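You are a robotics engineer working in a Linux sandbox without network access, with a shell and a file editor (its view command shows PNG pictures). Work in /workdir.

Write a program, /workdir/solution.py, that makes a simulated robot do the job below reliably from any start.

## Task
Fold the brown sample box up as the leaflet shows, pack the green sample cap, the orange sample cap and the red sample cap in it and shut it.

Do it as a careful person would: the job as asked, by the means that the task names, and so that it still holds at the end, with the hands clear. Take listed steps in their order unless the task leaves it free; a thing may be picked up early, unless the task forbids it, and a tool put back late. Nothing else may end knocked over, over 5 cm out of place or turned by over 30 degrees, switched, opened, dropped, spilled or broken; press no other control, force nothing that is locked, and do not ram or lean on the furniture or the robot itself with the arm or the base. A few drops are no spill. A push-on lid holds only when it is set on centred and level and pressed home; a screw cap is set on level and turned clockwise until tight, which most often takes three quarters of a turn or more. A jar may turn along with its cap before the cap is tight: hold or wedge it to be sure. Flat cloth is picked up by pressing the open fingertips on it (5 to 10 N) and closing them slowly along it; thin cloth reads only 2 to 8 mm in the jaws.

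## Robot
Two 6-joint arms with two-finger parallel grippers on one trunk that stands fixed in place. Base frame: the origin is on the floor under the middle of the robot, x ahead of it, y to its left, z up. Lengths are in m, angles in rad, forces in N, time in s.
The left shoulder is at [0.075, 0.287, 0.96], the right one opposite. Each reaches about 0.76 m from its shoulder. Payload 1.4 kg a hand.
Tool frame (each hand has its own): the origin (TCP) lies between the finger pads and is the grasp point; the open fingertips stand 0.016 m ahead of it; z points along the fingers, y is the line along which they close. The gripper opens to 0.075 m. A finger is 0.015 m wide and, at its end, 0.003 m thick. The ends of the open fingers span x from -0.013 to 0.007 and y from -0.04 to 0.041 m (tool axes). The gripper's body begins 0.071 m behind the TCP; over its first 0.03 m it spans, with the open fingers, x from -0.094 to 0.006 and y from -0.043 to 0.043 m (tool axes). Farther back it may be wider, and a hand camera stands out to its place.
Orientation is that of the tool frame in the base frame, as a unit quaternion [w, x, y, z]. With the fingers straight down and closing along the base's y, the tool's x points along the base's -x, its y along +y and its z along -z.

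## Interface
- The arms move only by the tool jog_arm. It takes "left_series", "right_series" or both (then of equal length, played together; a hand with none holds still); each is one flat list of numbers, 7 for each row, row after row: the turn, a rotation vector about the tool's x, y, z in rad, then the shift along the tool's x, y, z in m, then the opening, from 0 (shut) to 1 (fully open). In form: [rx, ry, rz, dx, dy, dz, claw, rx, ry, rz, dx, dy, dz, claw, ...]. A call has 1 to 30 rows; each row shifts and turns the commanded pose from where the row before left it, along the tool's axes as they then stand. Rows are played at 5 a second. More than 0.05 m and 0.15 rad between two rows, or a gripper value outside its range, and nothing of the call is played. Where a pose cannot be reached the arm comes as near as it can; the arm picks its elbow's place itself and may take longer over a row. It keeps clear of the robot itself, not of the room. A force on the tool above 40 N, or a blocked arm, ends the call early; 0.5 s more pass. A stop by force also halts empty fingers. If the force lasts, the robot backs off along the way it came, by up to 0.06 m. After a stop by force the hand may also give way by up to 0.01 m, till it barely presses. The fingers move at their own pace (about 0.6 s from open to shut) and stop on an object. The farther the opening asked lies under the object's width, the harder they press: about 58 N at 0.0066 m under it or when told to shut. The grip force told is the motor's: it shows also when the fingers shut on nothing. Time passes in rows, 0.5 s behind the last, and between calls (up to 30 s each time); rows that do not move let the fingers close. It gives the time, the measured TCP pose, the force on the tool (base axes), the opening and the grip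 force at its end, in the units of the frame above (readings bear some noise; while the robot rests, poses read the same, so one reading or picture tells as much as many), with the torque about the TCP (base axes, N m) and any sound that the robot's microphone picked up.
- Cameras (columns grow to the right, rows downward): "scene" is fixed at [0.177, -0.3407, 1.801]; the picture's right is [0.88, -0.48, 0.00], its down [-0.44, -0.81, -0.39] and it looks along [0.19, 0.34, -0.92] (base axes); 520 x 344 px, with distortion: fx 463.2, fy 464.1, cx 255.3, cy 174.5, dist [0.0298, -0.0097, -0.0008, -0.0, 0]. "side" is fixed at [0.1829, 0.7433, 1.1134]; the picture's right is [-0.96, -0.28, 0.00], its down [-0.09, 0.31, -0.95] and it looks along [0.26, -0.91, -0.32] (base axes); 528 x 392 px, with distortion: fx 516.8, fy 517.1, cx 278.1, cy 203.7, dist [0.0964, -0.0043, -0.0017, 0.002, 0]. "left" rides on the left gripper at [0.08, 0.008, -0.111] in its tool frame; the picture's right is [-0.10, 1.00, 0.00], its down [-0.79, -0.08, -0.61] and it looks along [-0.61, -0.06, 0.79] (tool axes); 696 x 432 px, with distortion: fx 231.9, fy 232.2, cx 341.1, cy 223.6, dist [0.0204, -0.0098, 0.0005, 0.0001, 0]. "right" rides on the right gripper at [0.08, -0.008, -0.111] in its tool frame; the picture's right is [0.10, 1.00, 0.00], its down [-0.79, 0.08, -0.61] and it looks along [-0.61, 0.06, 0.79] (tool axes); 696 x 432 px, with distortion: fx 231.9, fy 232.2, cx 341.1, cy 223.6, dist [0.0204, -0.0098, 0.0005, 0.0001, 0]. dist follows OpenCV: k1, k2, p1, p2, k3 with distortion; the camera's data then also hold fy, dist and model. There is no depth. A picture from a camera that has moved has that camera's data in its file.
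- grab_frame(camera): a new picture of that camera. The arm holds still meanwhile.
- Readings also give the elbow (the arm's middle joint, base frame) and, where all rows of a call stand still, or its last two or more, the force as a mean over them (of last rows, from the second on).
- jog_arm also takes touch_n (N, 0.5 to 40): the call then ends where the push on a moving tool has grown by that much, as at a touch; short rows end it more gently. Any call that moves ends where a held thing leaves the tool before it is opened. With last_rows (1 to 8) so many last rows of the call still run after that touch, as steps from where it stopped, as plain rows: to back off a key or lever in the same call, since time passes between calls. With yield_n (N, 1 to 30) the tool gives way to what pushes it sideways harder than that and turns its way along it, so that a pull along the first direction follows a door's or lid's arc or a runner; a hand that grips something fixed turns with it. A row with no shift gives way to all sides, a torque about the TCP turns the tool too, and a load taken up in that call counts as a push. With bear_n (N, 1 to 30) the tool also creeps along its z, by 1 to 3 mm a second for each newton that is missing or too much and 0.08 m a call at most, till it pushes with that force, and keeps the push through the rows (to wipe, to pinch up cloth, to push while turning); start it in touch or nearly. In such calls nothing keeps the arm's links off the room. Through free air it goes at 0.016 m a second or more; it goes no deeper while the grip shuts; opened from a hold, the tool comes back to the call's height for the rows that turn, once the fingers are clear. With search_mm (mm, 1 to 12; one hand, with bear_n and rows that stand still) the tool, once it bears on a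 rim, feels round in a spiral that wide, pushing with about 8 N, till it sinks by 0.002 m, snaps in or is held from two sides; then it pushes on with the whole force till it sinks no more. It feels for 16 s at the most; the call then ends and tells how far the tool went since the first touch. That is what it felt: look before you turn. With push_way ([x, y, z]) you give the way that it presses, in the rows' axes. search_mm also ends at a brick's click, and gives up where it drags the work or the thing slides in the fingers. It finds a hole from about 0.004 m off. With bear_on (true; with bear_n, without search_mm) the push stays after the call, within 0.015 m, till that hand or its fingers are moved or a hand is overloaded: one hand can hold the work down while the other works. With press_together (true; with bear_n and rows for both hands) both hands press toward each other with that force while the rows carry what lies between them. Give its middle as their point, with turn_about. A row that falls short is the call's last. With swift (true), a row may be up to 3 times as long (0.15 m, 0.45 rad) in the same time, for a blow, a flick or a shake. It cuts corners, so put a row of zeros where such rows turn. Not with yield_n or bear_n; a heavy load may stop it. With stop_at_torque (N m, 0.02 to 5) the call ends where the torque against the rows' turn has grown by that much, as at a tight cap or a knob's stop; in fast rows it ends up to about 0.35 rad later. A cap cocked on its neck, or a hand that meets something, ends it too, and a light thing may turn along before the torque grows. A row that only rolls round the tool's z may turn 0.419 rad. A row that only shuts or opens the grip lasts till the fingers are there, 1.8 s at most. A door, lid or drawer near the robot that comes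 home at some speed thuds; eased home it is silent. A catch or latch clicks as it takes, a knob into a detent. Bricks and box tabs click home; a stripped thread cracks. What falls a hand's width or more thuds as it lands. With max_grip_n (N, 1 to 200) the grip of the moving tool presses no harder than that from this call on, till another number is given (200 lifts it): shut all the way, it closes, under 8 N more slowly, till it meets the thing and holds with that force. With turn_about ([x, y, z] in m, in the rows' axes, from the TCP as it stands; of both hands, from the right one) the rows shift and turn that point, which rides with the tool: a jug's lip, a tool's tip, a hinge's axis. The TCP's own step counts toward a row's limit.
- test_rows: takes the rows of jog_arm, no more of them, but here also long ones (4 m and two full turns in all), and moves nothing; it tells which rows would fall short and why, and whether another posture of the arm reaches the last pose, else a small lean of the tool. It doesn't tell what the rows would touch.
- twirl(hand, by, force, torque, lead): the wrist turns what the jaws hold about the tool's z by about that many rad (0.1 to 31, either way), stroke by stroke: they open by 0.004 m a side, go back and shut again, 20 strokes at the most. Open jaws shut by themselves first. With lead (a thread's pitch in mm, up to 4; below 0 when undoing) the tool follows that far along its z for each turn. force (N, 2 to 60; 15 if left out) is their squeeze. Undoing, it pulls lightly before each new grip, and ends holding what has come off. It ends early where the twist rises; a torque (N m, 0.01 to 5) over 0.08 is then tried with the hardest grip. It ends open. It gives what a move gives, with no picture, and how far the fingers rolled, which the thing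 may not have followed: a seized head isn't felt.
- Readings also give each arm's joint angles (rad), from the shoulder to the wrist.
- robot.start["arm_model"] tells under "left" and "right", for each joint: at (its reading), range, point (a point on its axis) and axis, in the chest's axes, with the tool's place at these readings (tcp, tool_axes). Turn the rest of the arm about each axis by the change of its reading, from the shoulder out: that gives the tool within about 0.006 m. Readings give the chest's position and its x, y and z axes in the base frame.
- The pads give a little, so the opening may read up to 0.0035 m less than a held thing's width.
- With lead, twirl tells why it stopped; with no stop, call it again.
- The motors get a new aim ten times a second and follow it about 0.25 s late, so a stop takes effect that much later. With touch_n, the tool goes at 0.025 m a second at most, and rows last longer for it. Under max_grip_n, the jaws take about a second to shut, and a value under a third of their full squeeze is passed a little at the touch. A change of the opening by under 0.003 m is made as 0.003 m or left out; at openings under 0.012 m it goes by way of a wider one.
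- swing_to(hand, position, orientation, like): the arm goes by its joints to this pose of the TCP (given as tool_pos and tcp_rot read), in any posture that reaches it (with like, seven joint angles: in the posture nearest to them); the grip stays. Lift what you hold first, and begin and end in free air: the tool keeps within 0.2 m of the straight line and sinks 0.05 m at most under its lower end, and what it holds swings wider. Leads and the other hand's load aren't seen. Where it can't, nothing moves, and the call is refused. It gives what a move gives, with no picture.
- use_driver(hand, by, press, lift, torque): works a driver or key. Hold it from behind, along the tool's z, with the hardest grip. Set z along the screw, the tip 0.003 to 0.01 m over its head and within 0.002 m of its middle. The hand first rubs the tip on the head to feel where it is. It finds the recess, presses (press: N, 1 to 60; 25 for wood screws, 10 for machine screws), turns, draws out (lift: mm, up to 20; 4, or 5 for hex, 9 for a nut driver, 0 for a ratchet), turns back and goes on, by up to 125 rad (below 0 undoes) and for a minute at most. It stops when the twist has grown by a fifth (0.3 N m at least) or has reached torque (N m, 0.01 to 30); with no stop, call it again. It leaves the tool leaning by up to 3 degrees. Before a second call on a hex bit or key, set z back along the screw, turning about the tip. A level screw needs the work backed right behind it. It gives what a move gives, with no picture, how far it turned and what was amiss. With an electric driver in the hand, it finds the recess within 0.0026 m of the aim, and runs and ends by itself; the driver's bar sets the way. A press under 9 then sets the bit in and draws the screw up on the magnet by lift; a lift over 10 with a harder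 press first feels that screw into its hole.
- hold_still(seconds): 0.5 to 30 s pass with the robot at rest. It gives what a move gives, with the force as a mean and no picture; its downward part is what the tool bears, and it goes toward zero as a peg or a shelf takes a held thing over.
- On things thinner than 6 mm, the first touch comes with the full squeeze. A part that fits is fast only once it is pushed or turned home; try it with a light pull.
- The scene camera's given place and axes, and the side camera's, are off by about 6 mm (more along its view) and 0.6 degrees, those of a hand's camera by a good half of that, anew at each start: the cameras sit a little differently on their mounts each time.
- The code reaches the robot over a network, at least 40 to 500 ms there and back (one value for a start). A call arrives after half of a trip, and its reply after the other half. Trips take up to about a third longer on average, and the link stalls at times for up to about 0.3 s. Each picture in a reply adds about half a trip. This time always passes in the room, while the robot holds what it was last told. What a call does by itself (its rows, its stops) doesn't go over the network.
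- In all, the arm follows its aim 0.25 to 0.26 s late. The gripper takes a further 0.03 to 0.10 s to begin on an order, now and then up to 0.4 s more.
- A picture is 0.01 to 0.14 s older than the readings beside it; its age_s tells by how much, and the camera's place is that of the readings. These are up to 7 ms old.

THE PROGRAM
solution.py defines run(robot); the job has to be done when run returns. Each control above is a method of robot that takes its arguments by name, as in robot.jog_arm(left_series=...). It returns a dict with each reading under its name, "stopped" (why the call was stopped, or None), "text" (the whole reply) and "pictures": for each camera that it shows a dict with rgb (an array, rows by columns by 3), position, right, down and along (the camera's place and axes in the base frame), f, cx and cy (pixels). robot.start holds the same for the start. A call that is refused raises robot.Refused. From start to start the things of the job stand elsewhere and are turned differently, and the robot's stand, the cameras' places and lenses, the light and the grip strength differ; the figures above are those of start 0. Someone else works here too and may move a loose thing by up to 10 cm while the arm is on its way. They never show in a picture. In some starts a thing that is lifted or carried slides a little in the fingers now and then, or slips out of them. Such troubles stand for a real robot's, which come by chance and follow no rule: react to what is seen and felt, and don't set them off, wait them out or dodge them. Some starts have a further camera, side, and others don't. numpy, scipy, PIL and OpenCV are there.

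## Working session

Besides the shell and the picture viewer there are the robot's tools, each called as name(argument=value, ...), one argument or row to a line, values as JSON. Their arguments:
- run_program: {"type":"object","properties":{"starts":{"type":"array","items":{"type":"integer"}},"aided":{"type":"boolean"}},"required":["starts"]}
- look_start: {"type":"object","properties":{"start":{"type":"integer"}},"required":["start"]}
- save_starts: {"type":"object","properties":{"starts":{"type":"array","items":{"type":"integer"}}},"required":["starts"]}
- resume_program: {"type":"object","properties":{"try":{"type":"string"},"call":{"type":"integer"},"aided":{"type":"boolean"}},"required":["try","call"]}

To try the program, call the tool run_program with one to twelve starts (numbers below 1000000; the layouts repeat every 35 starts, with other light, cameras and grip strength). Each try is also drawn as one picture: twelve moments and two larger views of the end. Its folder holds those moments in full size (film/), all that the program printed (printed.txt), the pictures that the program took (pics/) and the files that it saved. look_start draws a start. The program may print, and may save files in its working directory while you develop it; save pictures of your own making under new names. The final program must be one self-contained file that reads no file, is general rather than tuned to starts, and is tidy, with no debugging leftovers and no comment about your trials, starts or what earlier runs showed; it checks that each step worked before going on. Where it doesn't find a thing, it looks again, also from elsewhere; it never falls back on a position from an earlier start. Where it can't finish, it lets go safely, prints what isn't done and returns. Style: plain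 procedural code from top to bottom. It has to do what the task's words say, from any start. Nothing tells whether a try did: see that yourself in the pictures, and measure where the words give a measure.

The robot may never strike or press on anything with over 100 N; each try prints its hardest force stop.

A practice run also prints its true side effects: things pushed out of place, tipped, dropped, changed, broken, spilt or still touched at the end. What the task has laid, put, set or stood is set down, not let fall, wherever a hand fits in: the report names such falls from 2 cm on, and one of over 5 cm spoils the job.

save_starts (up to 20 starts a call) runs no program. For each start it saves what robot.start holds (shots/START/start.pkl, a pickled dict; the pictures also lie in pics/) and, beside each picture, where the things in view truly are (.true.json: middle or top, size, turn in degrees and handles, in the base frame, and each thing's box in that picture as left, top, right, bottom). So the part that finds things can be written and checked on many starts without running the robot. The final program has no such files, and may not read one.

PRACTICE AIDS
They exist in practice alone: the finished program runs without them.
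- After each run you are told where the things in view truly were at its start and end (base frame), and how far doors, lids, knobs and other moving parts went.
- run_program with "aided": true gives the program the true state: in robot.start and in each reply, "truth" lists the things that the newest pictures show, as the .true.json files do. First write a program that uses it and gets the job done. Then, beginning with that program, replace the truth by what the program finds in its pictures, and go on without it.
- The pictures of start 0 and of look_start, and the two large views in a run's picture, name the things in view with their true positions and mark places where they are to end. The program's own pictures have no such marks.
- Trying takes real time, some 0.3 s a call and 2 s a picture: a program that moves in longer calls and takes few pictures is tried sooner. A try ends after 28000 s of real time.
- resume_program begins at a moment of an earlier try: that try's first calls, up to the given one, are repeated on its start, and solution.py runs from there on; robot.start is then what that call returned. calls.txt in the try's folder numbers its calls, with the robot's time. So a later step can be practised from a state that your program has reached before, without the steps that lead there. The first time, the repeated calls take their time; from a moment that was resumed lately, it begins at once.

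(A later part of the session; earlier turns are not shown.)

```bash
cd /workdir; cat sv.sh; ls exp | tail -30; ls runs | tail -20; ls runs/061_start12 | head -20; nproc
```

```text
#!/bin/bash
# compact summary of a run's out.txt: only the changed angles per survey
python3 - "$@" <<'PY'
import sys,re,glob
for f in sys.argv[1:]:
    f=glob.glob(f'/workdir/runs/{f}/out.txt')[0]; print('==',f.split('/')[-2]); prev=set(); line=''; acts=[]; call=0
    for l in open(f):
        l=l.rstrip(); w=l.split()
        if not w: continue
        if l.startswith('SURVEY'):
            body=l.split(' box[')[0].split()[4:]; cur=set(body); err=re.search(r'box\[(.*?)\]',l); e=[float(x) for x in err.group(1).split()] if err else [0]
            ch=[b for b in body if b not in prev and not any(re.match(r'([A-Za-z]+)(-?\d+)',b).group(1)==re.match(r'([A-Za-z]+)(-?\d+)',p).group(1) and abs(int(re.match(r'([A-Za-z]+)(-?\d+)',b).group(2))-int(re.match(r'([A-Za-z]+)(-?\d+)',p).group(2)))<3 and ('(' in b)==('(' in p) for p in prev)]
            a=acts[-1] if acts else '-'; acts=[]
            pose=f"{float(w[1])*1e3:.0f},{float(w[2])*1e3:.0f},{float(w[3]):.0f}"
            pend=f" | {a}:"+(' '.join(ch) if ch or a not in('drag','carry') else '')+(' '+pose if a in('drag','carry') else '')+(f' ERR{e}' if max(map(abs,e))>4.5 else ''); prev=cur; line+=pend
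        elif l.startswith('## state'):
            if 'survey' in l: line+=f'@{w[2]}'
            elif 'cap' != w[-1]: print(line); line=f'{" ".join(w[2:4]+w[5:])}'
        elif l.startswith(('PRINT','Traceback')) or l.startswith('  !!') : line+=' <'+l.strip()[:130].replace('PRINT ','')+'>'
        elif l.startswith('MOVE CAP'): line+=' cap:'+w[2]
        elif ':' in w[0] and w[0].split(':')[0] in('drag_stroke','carry_stroke','pinch','fold','fold_ear','raise_front','roll_front','lift_lid','raise_lid','close_lid','carry_cap'): acts.append(w[0].split(':')[0].replace('_stroke',''))
    print(line)
PY
e23.py
e24.py
e25.py
e26.py
e27.py
e28.py
e29.py
e3.py
e30.py
e31.py
e32.py
e33.py
e34.py
e35.py
e36.py
e37.py
e4.py
e5.py
e6.py
e7.py
e8.py
e9.py
f1.py
f2.py
p1.py
p2.py
p3.py
p4.py
p5.py
p6.py
052_start0
053_start0
054_start0
055_start0
056_start0
057_start0
058_start1
058_start12
058_start29
058_start7
059_start1
059_start12
059_start29
059_start7
060_start0
060_start29
060_start7
061_start1
061_start12
061_start17
calls.txt
film
film.png
out.txt
pics
printed.txt
solution.py
states
views
2
```

```bash
cd /workdir; grep -n "close_lid\|push_lid\|SURVEY\|behind\|press:" runs/061_start12/out.txt | sed -n '1,400p' | awk -F: '$1>0' | tail -150 | head -64 | cut -c1-200
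```

```text
353:SURVEY 0.382 0.059 97.5 LS91 RS89 LFE87 RFE87 LBE76(85) RBE71(84) box[-1 -1 -0.2]
366:SURVEY 0.382 0.058 97.4 LS90 RS89 LFE87 RFE87 LBE76(85) RBE71(84) box[-1 -1 -0.1]
377:SURVEY 0.381 0.057 97.5 LS90 RS90 LFE87 RFE87 LBE76(85) RBE71(84) WT13 box[-1 -1 -0.2]
389:SURVEY 0.381 0.062 97.3 LS90 RS90 LFE87 RFE87 LBE76(85) RBE71(84) WT19 box[-1 -1 -0.3]
394:press:3          t846 l[26 -22 3] e[1 3 0] w0 F[2 -0 19] LS88 RFE85 LBE85 RBE84 box[-1 -1 -0.2]
408:SURVEY 0.382 0.062 97.5 LS90(88) RS90 LFE87 RFE87 LBE76(85) RBE71(84) FW47 WT25(21) box[-1 -1 -0.2]
413:press:3          t893 l[26 -26 4] e[1 -1 1] w0 F[-1 -0 18] LS88 RS88 LBE85 RBE84 WT21 box[-1 -0 -0.4]
435:press:3          t935 r[-63 3 41] e[-1 3 -4] w0 F[-0 -1 25] LFE90 RFE90 LBE85 RBE84 FW90 WT88 IW91 box[-1 -1 -0.4]
441:SURVEY 0.382 0.062 97.3 LS90 RS90 LFE87(90) RFE87 LBE76(85) RBE71(84) FW88 WT96(89) IW92 box[-1 0 -0.3]
454:SURVEY 0.427 -0.018 129.0 LS90 RS90 LFE87(90) RFE87 LBE76(85) RBE71(84) FW88 WT96(89) IW92 box[-1 -1 -0.1]
466:SURVEY 0.459 -0.074 150.2 LS90 RS91 LFE87(90) RFE87 LBE76(85) RBE71(84) FW89 WT96(89) IW92 box[-3 -1 0.1]
479:SURVEY 0.461 -0.070 150.1 LS90 RS91 LFE87(90) RFE87 LBE76(85) RBE71(84) FW89 WT96(89) IW92 RW3 box[-3 -0 -0.3]
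490:SURVEY 0.464 -0.067 149.8 LS90 RS91 LFE87(90) RFE87(90) LBE76(85) RBE71(84) FW89 WT96(89) IW92 RW21 box[-3 -0 -0.2]
504:SURVEY 0.471 -0.063 150.2 LS90 RS91 LFE87(90) RFE87(90) LBE76(85) RBE71(84) FW89 WT96(89) IW92 RW90 box[-2 0 -0.4]
516:SURVEY 0.459 0.014 186.2 LS91 RS91 LFE87(90) RFE87(90) LBE76(85) RBE71(84) FW89 WT96(89) IW92 RW90 box[-2 -2 0.1]
528:SURVEY 0.462 0.071 209.9 LS92 RS90 LFE87(90) RFE87(90) LBE76(85) RBE71(84) FW89 WT96(89) IW92 RW90 box[-2 -1 -0.3]
541:SURVEY 0.464 0.067 209.9 LS92 RS90 LFE87(90) RFE87(90) LBE76(84) RBE71(84) FW89 WT96(89) IW92 LW11 RW90 box[-2 -1 0.1]
553:SURVEY 0.466 0.069 208.2 LS92 RS90 LFE87(90) RFE87(90) LBE76(84) RBE71(84) FW89 WT96(89) IW92 LW36 RW90 box[-2 -2 0.1]
567:SURVEY 0.468 0.069 208.0 LS92 RS90 LFE87(90) RFE87(90) LBE76(84) RBE71(84) FW89 WT96(89) IW92 LW90 RW90 box[-2 -1 0.0]
579:SURVEY 0.347 0.004 98.6 LS92 RS91 LFE87(90) RFE87(90) LBE76(84) RBE71(84) FW88 WT96(89) IW92 LW90 RW90 box[-1 -0 -0.4]
592:SURVEY 0.346 0.007 98.6 LS92 RS91 LFE87(90) RFE87(90) LBE76(84) RBE71(84) FW88 WT97(89) IW92 LF8 LW90 RW90 box[-1 -1 -0.2]
605:SURVEY 0.347 -0.001 98.4 LS92 RS92 LFE86(90) RFE86(90) LBE76(84) RBE71(84) FW88 WT97(89) IW92 LF32 LW90 RW90 box[-1 -1 -0.5]
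619:SURVEY 0.351 -0.004 99.1 LS92 RS92 LFE86(90) RFE86(90) LBE76(84) RBE71(84) FW88 WT97(89) IW92 LF59 LW89 RW90 box[-2 -2 -0.1]
638:SURVEY 0.351 -0.004 99.2 LS92 RS92(90) LFE86(90) RFE86(90) LBE76(84) RBE71(84) FW88 WT97(89) IW92 LF59 LW89 RW91 box[-2 -1 -0.2]
643:press:3          t1364 r[8 -34 2] e[-0 1 -1] w0 F[0 -1 20] LS90 RS90 LFE90 RFE90 LBE84 RBE84 WT89 IW90 LF57 RW89 box[-2 -1 -0.2]
660:SURVEY 0.352 -0.004 99.1 LS92 RS92(90) LFE86(90) RFE86(90) LBE76(86) RBE71(86) FW88 WT97(89) IW92 BW20 LF59 LW89 RW91 box[-1 -1 -0.2]
665:press:3          t1414 r[-63 1 43] e[-0 1 -1] w0 F[-1 1 19] LS90 RS90 LFE90 RFE90 LBE86 RBE86 WT89 IW90 LF57 RW89 box[-1 -1 -0.2]
666:push_lid_upright:4 t1415 r[-61 1 44] e[1 1 -0] w0 F[-1 0 18] LS90 RS90 LFE90 RFE90 LBE86 RBE86 FW91 WT89 IW90 LF57 RW89 box[-1 -1 -0.2]
668:push_lid_upright:7 t1421 l[203 -4 15] e[6 -4 3] w0 F[0 -1 2] LS90 RS90 LFE90 RFE90 LBE86 RBE86 FW91 WT89 IW90 LF57 RW89 box[-1 -1 -0.2]
669:push_lid_upright:8 t1425 l[71 -2 105] e[3 -2 0] w0 F[2 4 1] LS90 RS90 LFE90 RFE90 LBE86 RBE89 FW91 WT89 IW90 BW83 lid8 LF57 RW89 box[-1 -1 -0.1]
678:SURVEY 0.351 -0.004 99.0 LS92 RS92(90) LFE86(90) RFE86(90) LBE76(86) RBE71(87) FW89 WT96(89) IW92 BW44 LF59 LW89 RW91 box[-1 -1 0.0]
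697:SURVEY 0.351 -0.004 98.9 LS91 RS92(90) LFE86(90) RFE86(90) LBE76(86) RBE71(87) FW89 WT96(89) IW92 BW44 LF59 LW89 RW91 box[-1 -2 0.1]
715:SURVEY 0.351 -0.005 98.9 LS91 RS93(90) LFE86(90) RFE86(90) LBE76(86) RBE71(87) FW89 WT96(89) IW92 BW44 LF58 LW89 RW91 box[-0 -2 0.0]
733:SURVEY 0.352 -0.003 98.9 LS91 RS93(90) LFE86(90) RFE86(90) LBE76(86) RBE71(87) FW89 WT97(89) IW92 BW44 LF58 LW90 RW91 box[-1 -1 0.1]
756:SURVEY 0.351 -0.004 98.8 LS91 RS93(90) LFE86(90) RFE86(90) LBE76(86) RBE71(87) FW89 WT96(89) IW92 BW43 LF58 LW90 RW91 box[-1 -2 0.1]
763:press:3          t1616 r[-63 -1 43] e[-0 -1 -1] w0 F[1 -1 18] RS90 LFE90 RFE90 LBE86 RBE87 WT89 IW90 lid1 LF57 RW89 box[-0 -2 0.2]
764:push_lid_upright:4 t1618 r[-61 0 44] e[2 0 -0] w0 F[-1 -0 17] RS90 LFE90 RFE90 LBE86 RBE87 FW91 WT89 IW90 lid1 LF57 RW89 box[-0 -2 0.2]
766:push_lid_upright:7 t1624 l[178 -3 69] e[3 -3 4] w0 F[1 -1 2] RS90 LFE90 RFE90 LBE86 RBE87 FW91 WT89 IW90 lid1 LF57 RW89 box[-1 -2 0.1]
767:push_lid_upright:8 t1627 l[67 -2 107] e[1 -2 2] w0 F[3 3 1] RS90 LFE90 RFE90 LBE86 RBE89 FW91 WT89 IW90 BW87 lid5 LF57 RW89 box[-0 -2 0.1]
768:close_lid:4      t1629 l[65 -5 110] e[-1 -5 6] w72 F[0 -0 3] RS90 LFE90 RFE90 LBE89 RBE89 FW91 WT89 IW90 BW89 lid6 LF57 RW89 box[-0 -2 0.1]
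769:close_lid:5      t1631 l[52 -4 112] e[1 -4 9] w72 F[3 1 -2] RS90 LFE90 RFE90 LBE90 RBE90 FW91 WT89 IW90 BW91 lid13 LF57 RW89 box[-0 -2 0.1]
770:close_lid:5      t1632 l[38 -1 98] e[1 -1 1] w72 F[5 3 1] RS90 LFE90 RFE90 LBE90 RBE90 FW91 WT89 IW90 BW91 lid28 LF57 RW89 box[-0 -2 0.1]
771:close_lid:5      t1634 l[26 -1 89] e[1 -1 1] w72 F[5 3 2] RS90 LFE90 RFE90 LBE90 RBE90 FW91 WT89 IW90 BW91 lid42 LF57 RW89 box[-0 -2 0.1]
772:close_lid:5      t1636 l[17 -1 79] e[1 -1 2] w72 F[6 4 3] RS90 LFE90 RFE90 LBE90 RBE90 FW91 WT89 IW90 BW91 lid54 LF57 RW89 box[-0 -2 0.1]
773:close_lid:6      t1639 r[-96 -1 103] e[-6 -1 -2] w0 F[-0 -4 -1] RS90 LFE90 RFE90 LBE90 RBE90 WT89 IW90 BW91 lid53 LF57 RW89 box[-5 -2 -0.2]
774:close_lid:7      t1640 l[9 -1 76] e[-3 -1 4] w72 F[3 4 3] RS90 LFE90 RFE90 LBE90 RBE90 WT89 IW90 BW91 lid58 LF57 RW89 box[-8 -3 -0.4]
775:close_lid:7      t1642 l[7 -2 76] e[-5 -2 4] w72 F[4 3 4] RS90 LFE90 RFE90 LBE90 RBE90 WT89 IW90 BW91 lid57 LF57 RW89 box[-9 -3 -0.3]
776:close_lid:8      t1643 r[-73 3 97] e[-3 3 -2] w0 F[-1 -1 2] RS90 LFE90 RFE90 LBE90 RBE90 WT89 IW90 BW91 lid58 LF60 RW89 box[-10 -3 -0.8]
777:close_lid:9      t1645 r[-71 -3 103] e[-1 -3 4] w0 F[-2 -4 -1] RS90 LFE90 RFE90 LBE90 RBE90 WT89 IW90 BW91 lid58 RW89 box[-10 -3 -0.8]
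778:close_lid:10     t1648 r[-49 -3 77] e[-1 -3 -1] w0 F[-6 -0 3] RS90 LFE90 RFE90 LBE89 RBE89 WT89 IW90 BW86 lid71 LF88 RW89 box[3 -3 -2.6]
779:close_lid:13     t1649 l[14 -4 64] e[5 -4 -2] w72 F[4 3 4] r[-48 -3 66] e[-0 -3 -2] w0 F[-4 -0 2] RS90 LFE90 RFE90 LBE89 RBE89 WT89 IW90 BW85 lid78 LF79 RW89 box[7 -3 -2.5]
780:close_lid:13     t1651 l[14 -4 61] e[7 -4 0] w72 F[5 3 6] r[-48 -3 62] e[1 -3 4] w0 F[-5 2 6] RS90 LFE90 RFE90 LBE89 RBE89 WT89 IW90 BW85 lid80 LF79 RW89 box[8 -3 -2.5]
781:close_lid:13     t1653 l[14 -3 60] e[8 -3 4] w72 F[8 2 9] r[-48 -3 62] e[3 -3 13] w0 F[-4 1 7] RS90 LFE90 RFE90 LBE89 RBE89 WT89 IW90 BW85 lid80 LF78 RW89 box[8 -3 -2.5]
782:close_lid:14     t1655 l[9 -4 50] e[4 -4 -1] w72 F[3 2 8] r[-69 3 58] e[3 3 0] w0 F[1 -1 -3] RS90 LFE90 RFE90 LBE90 RBE90 WT89 IW90 BW91 lid84 LF41 RW89 box[8 -3 -2.5]
784:close_lid:16     t1657 l[9 -4 47] e[5 -4 3] w72 F[4 2 12] RS90 LFE90 RFE90 LBE90 RBE90 WT89 IW90 BW91 lid86 LF31 RW89 box[8 -3 -2.6]
785:close_lid:18     t1668 l[7 -9 65] e[-1 -9 11] w72 F[-2 -2 -1] RS90 LFE90 RFE90 LBE89 RBE89 WT89 IW90 BW86 lid76 LF42 RW89 box[-1 -6 -3.0]
786:close_lid:19     t1670 l[23 -7 133] e[-5 -7 9] w72 F[0 1 -1] RS90 LFE90 RFE90 LBE89 RBE87 WT89 IW90 BW56 lid53 LF42 RW89 box[-36 -2 -3.4]
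791:SURVEY 0.357 -0.039 95.5 LS91 RS92(89) LFE86(90) RFE86(90) LBE76(87) RBE71(87) FW89 WT97(89) IW92(90) BW53 lid51 LF56(42) LW90 RW91 box[-1 -1 -0.1]
796:press:3          t1688 r[-60 3 43] e[2 3 -1] w0 F[-2 -0 19] RS89 LFE90 RFE90 LBE87 RBE87 WT89 IW90 LF42 RW89 box[-1 -2 -0.0]
797:push_lid_upright:4 t1689 r[-60 3 44] e[3 3 -0] w0 F[-3 -1 18] RS89 LFE90 RFE90 LBE87 RBE87 WT89 IW90 LF42 RW89 box[-1 -2 -0.0]
799:push_lid_upright:7 t1695 l[103 -2 92] e[4 -2 3] w0 F[2 4 2] RS89 LFE90 RFE90 LBE87 RBE87 WT89 IW90 LF42 RW89 box[-0 -1 -0.0]
800:push_lid_upright:8 t1697 l[35 -3 96] e[16 -3 14] w0 F[12 4 11] RS89 LFE90 RFE90 LBE87 RBE93 WT89 IW90 BW67 lid64 LF42 RW89 box[-0 -1 -0.0]
801:close_lid:4      t1699 l[14 -2 87] e[-6 -2 5] w72 F[-1 -1 3] RS89 LFE90 RFE90 LBE89 RBE89 WT90 IW89 BW80 lid65 LF42 RW87 box[-0 -1 -0.0]
802:close_lid:5      t1701 l[13 -2 87] e[-5 -2 6] w72 F[3 3 4] RS89 LFE90 RFE90 LBE89 RBE89 WT90 IW89 BW80 lid65 LF42 RW87 box[-0 -1 -0.0]
```

```bash
cd /workdir; tail -45 runs/057_start0/solution.py | cut -c1-220; tail -50 runs/057_start0/out.txt | cut -c1-230
```

```text
    path({h:[(Q(34,4.5),),(Q(rg+2,4.5),)]},step=0.006,hold=2); st('fork',h)
    path({h:[(None,None,None,None,pt(w-14)),(None,None,0,None,pt(-8))]},hold=2,max_grip_n=50); st('grip',h); use(h,0,x)
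    def arc(a,f,F=0): return (lidpt(0.82*a,0.18*a,123+rg*np.cos(D(f)),rg*np.sin(D(f)),v)+0.0015*UP,frame((1,0),psi+min(a,50)/3,-90)[1](a+f-90),None,V(*dr(a+90))*F)
    path({h:[arc(0,f) for f in np.linspace(th0+10,100,5)]},hold=1); st('flap',h); S.r=S.robot.hold_still(seconds=5)
    path({h:[arc(0,80),arc(0,58)]},hold=1); leave(h,w=30,up=0.05); st('free',h)
def winglift(h,top=50,p0=42,s=45):
    wp=lambda b: (lidpt(b,0,s,13,97),O(180,p0-0.86*b))
    take(h,*wp(0),w=30)
    servo(h,[wp(b) for b in np.linspace(12,top,4)],hold=1,fmax=6); snap('side','lid')
    S.r=S.robot.hold_still(seconds=6)
    path({h:[wp(b)+(None,0) for b in np.linspace(top,0.4*top,4)[1:]]},hold=1); st('back',h); leave(h,w=30,up=0.05); st('free',h)
def vwp(a,s,w,lean,F=1.3,d=-1.5,Fu=0,psi=2):
    n,R=frame((1,0),psi,-90); b=min(a,90); k=-np.sign(R(0)[:,1]@V(*n))
    return (lidpt(b,a-b,s,d,0),R(-lean),w/75,V(*dr(a+90))*F+V(Fu,0,0),np.array([4,k*(w/2+1.5),16])/1e3)
def shut(hl='left',hr='right'):
    use(hl,0,4); Ra=vwp(25,80,0,62,psi=20)[1]
    travel({hl:(B(285,0,90),Ra,0)},hold=0,max_grip_n=200); path({hl:[(B(265,0,25),),(B(205,0,18),)]},hold=1,step=0.015); st('behind',hl)
    path({hl:[vwp(a,np.interp(a,[20,75],[90,64]),0,np.interp(a,[30,90],[62,50]),F=1,psi=15-a/7) for a in (20,35,45,60,75,90)]},hold=1,step=0.015); st('A90',hl)
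    path({hl:[vwp(92,64,72,45)]},hold=3); st('open',hl); N=1.5
    def step(a,lean):
        nonlocal N
        w=vwp(a,62,72,lean,F=N); path({hl:[w]},hold=1,step=0.012); N=np.clip(N+0.25e3*(w[0]-true(hl)[0])@V(*dr(a+90)),0,4); st(f'A{a} N{N:.1f}',hl)
    for a,l in ((108,40),(124,36),(138,34),(147,33)): step(a,l)
    go(hr,F=0,hold=0); go(hr,B(-115,0,75),hold=0); use(hr,0,3); R=frame((-1,0),32,-90)[1](-3); go(hr,B(-100,0,72),R,hold=0)
    for a in (153,153): step(a,33)
    go(hr,B(-88,0,70),hold=3); settle(hr,n=1); st('ready',hl,hr)
    go(hr,B(-78,0,69),hold=1)
    for u,z,Fu in ((-72,66,1.5),(-67,63,3),(-61,60,4),(-56,58,4.5),(-54,57,5)):
        go(hr,B(u,0,z),F=V(Fu,0,0.5),step=0.008,hold=2); st(f'{u}',hl,hr)
    snap(hr,'tuckr')
    for Fd,z in ((5,53),(9,50),(13,48),(16,47),(19,47),(22,47),(25,47),(28,47)):
        path({hl:[(None,None,None,V(-0.4*Fd,0,-0.92*Fd))],hr:[(B(-54,0,z),R,0,V(5,0,0))]},step=0.008,hold=2); st(f'F{Fd}',hl,hr)
        if inB(true(hl)[0])[2]<54: break
    snap(hr,'tuckr2')
    path({hl:[vwp(176,62,72,30,F=8)],hr:[(B(-78,0,56),None,None,0)]},step=0.008,hold=2); st('in',hl,hr)
    go(hr,B(-110,0,110),hold=0); home(hr)
    path({hl:[vwp(180,62,72,22,F=10)]},step=0.008,hold=2,fstep=2.5); st('down',hl); snap('side','down'); S.r=S.robot.hold_still(seconds=8)
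    go(hl,F=0); go(hl,S.aim[hl][0]+V(0.004,0,0.01),hold=3); st('free',hl); go(hl,S.aim[hl][0]+V(0.02,0,0.07),hold=3); st('free',hl); home(hl); rebox(); S.r=S.robot.hold_still(seconds=20); rebox()
def run(robot):
    resume(robot)
    if A('front wall')<85 and 'DRY' not in globals(): return
    for i in range(5):
        if A('lid flap')>=17: break
        pinch('left',(230.5,0),(1,0),32,-90,0); home('left'); rebox()
    hold('right',8,-35,L(-90,33,0),N=15); flaplid('left'); winglift('left'); unhold('right'); home('left','right'); rebox(); holdtop('right'); shut()
box [0.3823 0.004 ] 98.2 FW89 IW91 LBE84 LFE90 LLW90 LF20 RFE90 RLW89 WT88
hold       t905 r[  6.6 -33.9   0.9] e[-1.4  1.1 -2.1] r[-0.4 -0.1 -0. ] w0 g43 F[-2. -2. 18.] FW89 IW92 LBE84 LFE90 LS89 RBE85 RFE90 RS89 WT88 box[-0. -0.] -0.2
before     t913 l[269.3  -6.4   7.1] e[-1.2  3.6  0.1] r[-0.4  0.5 -0.3] w30 g0 F[-0. -2.  0.] FW89 IW92 LBE84 LFE90 LF20 RBE85 RFE90 RS89 WT88 box[ 0. -0.] 0.1
fork       t915 l[250.8  -5.5   3.8] e[-0.7  4.5 -0.7] r[-0.4  0.7 -0.1] w30 g0 F[ 1.  2. -3.] FW89 IW92 LFE90 LF20 RBE85 RFE90 RLW89 RS89 WT88 box[ 0. -0.] 0.1
grip       t917 l[246.7  -8.2  12.4] e[-4.8  1.8  7.9] r[-2.8 -0.1 -0. ] w2 g58 F[-1. -3.  4.] FW89 IW92 LFE90 LF24 RBE85 RFE90 RLW89 RS89 WT88 box[ 0. -0.] 0.1
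flap       t921 l[227.1  -9.9  22. ] e[-0.2  0.1  0.3] r[-0.  -0.2 -0.6] w2 g58 F[-3.  2.  1.] FW89 IW92 LLW90 LF99 RBE85 RFE90 RLW89 RS89 WT88 box[ 0. -0.] 0.1
free       t932 l[266.4  -1.8  62. ] e[ 0.8 -8.9  3. ] r[ 0.3 -2.2  0.9] w30 g0 F[ 2. -0. -1.] FW89 IW92 LBE84 LFE90 LF57 RBE85 RFE90 RS89 WT88 box[ 1. -0.] -0.0
take       t943 l[155.9  97.9  12.5] e[ 3.3  0.9 -2. ] r[ 0.6 -0.3 -0.2] w2 g36 F[ 0. -0.  2.] FW89 IW92 LBE84 LLW89 LF57 RBE85 RFE90 RS89 WT88 box[ 1. -0.] -0.1
sv[0.6 0.4 2.4] t945 l[150.9  97.3  28.9] e[ 2.9  0.3 -3.2] r[ 0.8 -0.1 -0.6] w2 g36 F[ 2. -1. -7.] BW10 FW89 IW92 LBE84 LLW89 LF57 RBE85 RFE90 RS89 WT88 box[ 1. -0.] -0.1
sv[0.4 0.8 3.7] t946 l[143.5  96.6  46.7] e[ 4.2 -0.4 -2.5] r[ 1.1 -0.5 -0.8] w2 g36 F[-1.  1. -5.] BW24 FW89 IW92 LBE84 LLW88 lid-2 LF57 RBE85 RFE90 RS89 WT88 box[ 1. -0.] -0.1
sv[-0.1  1.3  5.3] t948 l[134.   96.9  60.6] e[ 6.9 -0.1 -3.4] r[ 1.3 -0.2 -1. ] w2 g36 F[-2.  3. -7.] BW35 FW89 IW92 LBE84 LLW89 lid-2 LF57 RBE85 RFE90 RS89 WT88 box[1. 0.] 0.1
sv[-0.9  1.3  5.8] t949 l[121.1  98.7  73.8] e[ 9.1  1.7 -2. ] r[ 1.7  0.4 -0.8] w2 g35 F[-1.  4. -7.] BW46 FW89 IW92 LBE85 LLW89 lid-2 LF57 RBE85 RFE90 RS89 WT88 box[-0.  1.] 0.6
back       t959 l[144.8  98.1  42.8] e[ 1.9  1.1 -0.3] r[0.6 0.1 0.2] w2 g36 F[ 1. -4. -2.] BW23 FW89 IW92 LBE84 LLW89 lid-5 LF57 RBE85 RFE90 RS89 WT88 box[0. 1.] 0.8
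free       t961 l[156.   88.   91.9] e[-7.9 -9.   3.3] r[-1.3 -2.7  0.3] w30 g0 F[-2. -0. -2.] BW22 FW89 IW92 LFE90 LLW89 lid-2 LF57 RBE85 RFE90 RS89 WT88 box[0. 1.] 0.8
box [0.3817 0.0044] 99.1 BW22 FW89 IW92 LBE84 LFE90 LLW89 lid-2 LF57 RBE85 RLW89 WT88
hold       t979 r[-63.9   1.5  41.9] e[-1.4  1.5 -2.1] r[-0.9  0.1 -0.4] w0 g43 F[ 0. -3. 18.] BW22 FW89 IW92 LBE84 LFE90 LS89 LF57 RBE85 RFE90 RS89 WT88 box[-0.  0.] -0.0
behind     t985 l[205.1   2.3  17.7] e[ 0.1  2.3 -0.3] r[-0.   0.3 -0.3] w0 g42 F[1. 2. 3.] FW90 IW92 LFE90 LLW89 LS89 lid-2 LF57 RFE90 RLW89 RS89 WT88 box[ 0. -0.] -0.3
A90        t990 l[ 69.1  -1.9 107. ] e[ 1.  -1.9  0.5] r[-0.3 -1.1 -0.2] w0 g43 F[-4.  2. -0.] BW83 FW91 IW92 LFE91 LLW89 lid8 LF57 RBE89 RFE91 RLW89 WT88 box[ 0. -0.] -0.0
open       t991 l[ 64.4  -0.9 108.2] e[-1.4 -0.9  1.7] r[-0.4 -0.8 -0.4] w72 g0 F[-5.  1.  1.] BW88 FW90 IW92 LFE91 LLW89 lid7 LF56 RBE89 RFE91 RLW89 WT88 box[ 0. -0.] -0.0
A108 N1.8  t993 l[ 49.8  -1.4 103.1] e[ 0.9 -1.4  1.2] r[-0.3 -0.8 -0.1] w72 g0 F[-4.  3.  1.] BW91 FW91 IW92 LBE90 LFE91 lid14 LF56 RBE90 RFE91 RLW89 WT88 box[ 1. -0.] -0.1
A124 N2.6  t995 l[35.7 -1.7 96.6] e[ 2.5 -1.7  1.8] r[-0.1 -0.6 -0.2] w72 g0 F[-4.  4.  3.] BW91 FW91 IW92 LBE90 LFE91 lid29 LF56 RBE90 RFE91 RLW89 WT88 box[ 1. -0.] -0.1
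A138 N3.1  t996 l[23.1 -1.6 86.6] e[ 1.6 -1.6  1.5] r[-0.1 -0.4 -0.1] w72 g0 F[-4.  4.  2.] BW91 FW91 IW92 LBE90 LFE91 lid44 LF56 RBE90 RFE91 RLW89 WT88 box[ 1. -0.] -0.1
A147 N3.7  t997 l[16.3 -2.  79.6] e[ 0.9 -2.   2.1] r[-0.4 -0.7  0.1] w72 g0 F[-4.  3.  4.] BW91 FW91 IW92 LBE90 LFE91 lid53 LF56 RBE90 RFE91 RLW89 WT88 box[ 1. -0.] -0.1
A153 N3.7  t1004 l[11.7 -1.5 72.3] e[-0.3 -1.5  0.3] r[ 0.2 -0.5  0. ] w72 g1 F[-4.  2.  3.] BW91 FW89 IW92 LBE90 LFE90 lid61 LF56 RBE90 RFE90 RLW89 WT87 box[0. 0.] 0.0
A153 N3.7  t1005 l[11.4 -1.2 72.3] e[-0.6 -1.2  0.3] r[ 0.2 -0.5 -0.1] w72 g0 F[-4.  3.  3.] BW91 FW89 IW92 LBE90 LFE90 lid61 LF56 RBE90 RFE90 RLW89 WT87 box[0. 0.] 0.0
ready      t1007 l[11.5 -1.4 72.2] e[-0.6 -1.4  0.2] r[ 0.2 -0.5  0.1] w72 g0 F[-3.  3.  3.] r[-87.8  -0.2  70. ] e[ 0.2 -0.2 -0. ] r[ 0.1 -0.  -0.1] w0 g44 F[-3. -3.  0.] BW91 FW89 IW92 LBE90 LFE90 lid61 LF56 RBE90 RFE90 RLW89 WT
-72        t1010 l[11.1 -1.9 72.3] e[-0.9 -1.9  0.3] r[ 0.2 -0.5  0.1] w72 g0 F[-3.  2.  3.] r[-72.6  -1.2  67.7] e[-0.6 -1.2  1.7] r[ 0.   0.  -0.1] w0 g43 F[-3. -5.  0.] BW91 FW89 IW92 LBE90 LFE90 lid61 LF62 RBE90 RFE90 RLW89 WT
-67        t1012 l[11.3 -2.1 72.1] e[-0.7 -2.1  0.1] r[ 0.3 -0.6  0.1] w72 g0 F[-3.  4.  5.] r[-68.2  -0.6  63.1] e[-1.2 -0.6  0.1] r[-0.2  0.1  0.1] w0 g43 F[-2. -7.  0.] BW91 FW89 IW92 LBE90 LFE90 lid61 LF72 RBE90 RFE90 RLW89 WT
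-61        t1013 l[11.1 -1.9 72.3] e[-0.9 -1.9  0.3] r[ 0.2 -0.5  0.1] w72 g0 F[-3.  4.  6.] r[-63.7  -0.4  59.3] e[-2.7 -0.4 -0.7] r[-0.3  0.2 -0.1] w0 g43 F[-1. -7. -1.] BW91 FW89 IW92 LBE90 LFE90 lid61 LF82 RBE90 RFE90 RLW89 WT
-56        t1014 l[11.  -1.8 72.4] e[-1.  -1.8  0.4] r[ 0.2 -0.5  0. ] w72 g0 F[-3.  4.  6.] r[-57.2  -0.6  56.9] e[-1.2 -0.6 -1.1] r[ 0.1  0.2 -0.1] w0 g43 F[-1. -8. -1.] BW91 FW89 IW92 LBE90 LFE90 lid61 LF94 RBE90 RFE90 RLW89 WT
-54        t1016 l[11.5 -1.8 72.3] e[-0.5 -1.8  0.3] r[ 0.2 -0.4  0.1] w72 g0 F[-3.  5.  6.] r[-54.5  -0.2  56.5] e[-0.5 -0.2 -0.5] r[0.3 0.1 0.3] w0 g42 F[-2. -8. -1.] BW91 FW89 IW92 LBE90 LFE90 lid61 LF98 RBE90 RFE90 RLW89 WT87 
F5         t1018 l[12.4 -2.5 71.4] e[ 0.3 -2.5 -0.6] r[ 0.6 -0.5  0.3] w72 g0 F[-3.  4.  6.] r[-54.4   0.1  53.4] e[-0.4  0.1  0.4] r[0.1 0.3 0.1] w0 g43 F[ 0. -7.  2.] BW89 FW89 IW92 LBE89 LFE90 lid64 LF97 RBE89 RFE90 RLW89 WT87 
F9         t1020 l[13.8 -1.9 69. ] e[ 1.7 -1.9 -3. ] r[ 1.2 -0.3  0.4] w72 g0 F[-2.  5.  7.] r[-54.5   0.5  50.4] e[-0.5  0.5  0.4] r[ 0.3  0.1 -0. ] w0 g43 F[ 2. -6.  1.] BW87 FW89 IW92 LBE89 LFE90 lid67 LF95 RBE89 RFE90 RLW89 WT
F13        t1021 l[15.1 -1.7 65.4] e[ 3.1 -1.7 -6.6] r[ 1.8 -0.2  0.4] w72 g0 F[-2.  5. 10.] r[-53.8   1.   47. ] e[ 0.2  1.  -1. ] r[0.3 0.2 0.1] w0 g43 F[ 2. -5. -0.] BW84 FW89 IW92 LBE89 LFE90 lid73 LF94 RBE89 RFE90 RLW89 WT87 
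F16        t1023 l[14.3 -1.9 62.4] e[ 2.2 -1.9 -9.6] r[ 2.1 -0.4  0.3] w73 g1 F[-1.  5. 10.] r[-53.3   1.4  45.3] e[ 0.7  1.4 -1.7] r[ 0.3  0.2 -0.1] w0 g42 F[ 2. -5.  1.] BW84 FW89 IW92 LBE89 LFE90 lid76 LF93 RBE89 RFE90 RLW89 WT
F19        t1024 l[14.2 -1.1 61.5] e[  2.1  -1.1 -10.5] r[ 2.2 -0.3  0.2] w73 g1 F[-2.  6. 13.] r[-52.3   1.3  45.5] e[ 1.7  1.3 -1.5] r[0.4 0.2 0. ] w0 g43 F[ 1. -6. -0.] BW84 FW89 IW92 LBE89 LFE90 lid76 LF93 RBE89 RFE90 RLW89 WT
F22        t1026 l[14.2 -1.5 61. ] e[  2.2  -1.5 -11. ] r[ 2.3 -0.4  0.3] w73 g1 F[-2.  7. 17.] r[-52.5   1.6  44.7] e[ 1.5  1.6 -2.3] r[0.3 0.2 0. ] w0 g43 F[ 1. -7.  1.] BW84 FW89 IW92 LBE89 LFE90 lid76 LF93 RBE89 RFE90 RLW89 WT
F25        t1027 l[15.8  2.6 39.3] e[  3.8   2.6 -32.6] r[ 5.4 -0.3  0.2] w73 g2 F[-1.  5. 14.] r[-32.6   1.6  47.9] e[21.4  1.6  0.9] r[ 3.5 -0.1  1.9] w0 g43 F[-0. -5.  1.] BW88 FW89 IW92 LBE89 LFE90 lid95 LF84 RBE89 RFE90 RLW88
in         t1030 l[14.5  2.1 39.5] e[ 9.7  2.1 -8.8] r[2.7 0.5 0.3] w72 g1 F[-5.  4.  9.] r[-69.6  -4.9  59.6] e[ 8.4 -4.9  3.6] r[ 2.1 -0.6  0.8] w0 g43 F[ 3.  3. -1.] BW88 FW89 IW92 LBE89 LFE90 lid95 LF85 RBE89 RFE90 RLW88 WT87 
down       t1035 l[13.8  1.8 39.3] e[ 9.2  1.8 -4.7] r[ 1.6  0.8 -0.3] w73 g1 F[-4.  4. 10.] BW90 FW89 IW92 LBE90 LLW89 lid94 LF86 RBE90 RLW88 RS90 WT87 box[7. 3.] -1.8
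free       t1048 l[ 8.4 -3.7 54.2] e[-0.2 -3.7  0.2] r[ 0.3 -0.9 -0.2] w72 g0 F[ 3. -2. -2.] BW87 FW89 IW92 LBE89 LLW89 lid96 LF83 RBE89 RLW88 RS90 WT87 box[4. 3.] -1.3
free       t1050 l[ 28.1  -1.7 124.3] e[-0.5 -1.7  0.3] r[-0.  -0.4 -0.1] w72 g0 F[-0. -0. -2.] BW87 IW92 LBE89 LLW89 LS90 lid96 LF83 RBE89 RLW88 RS90 WT87 box[4. 3.] -1.4
box [0.3781 0.0081] 97.6 BW87 FW89 IW92 LBE89 LFE90 LS90 LF83 RBE89 RFE90 WT87
box [0.3781 0.0081] 97.6 BW87 FW89 IW92 LBE89 LFE90 LS90 LF83 RBE89 RFE90 WT87
```

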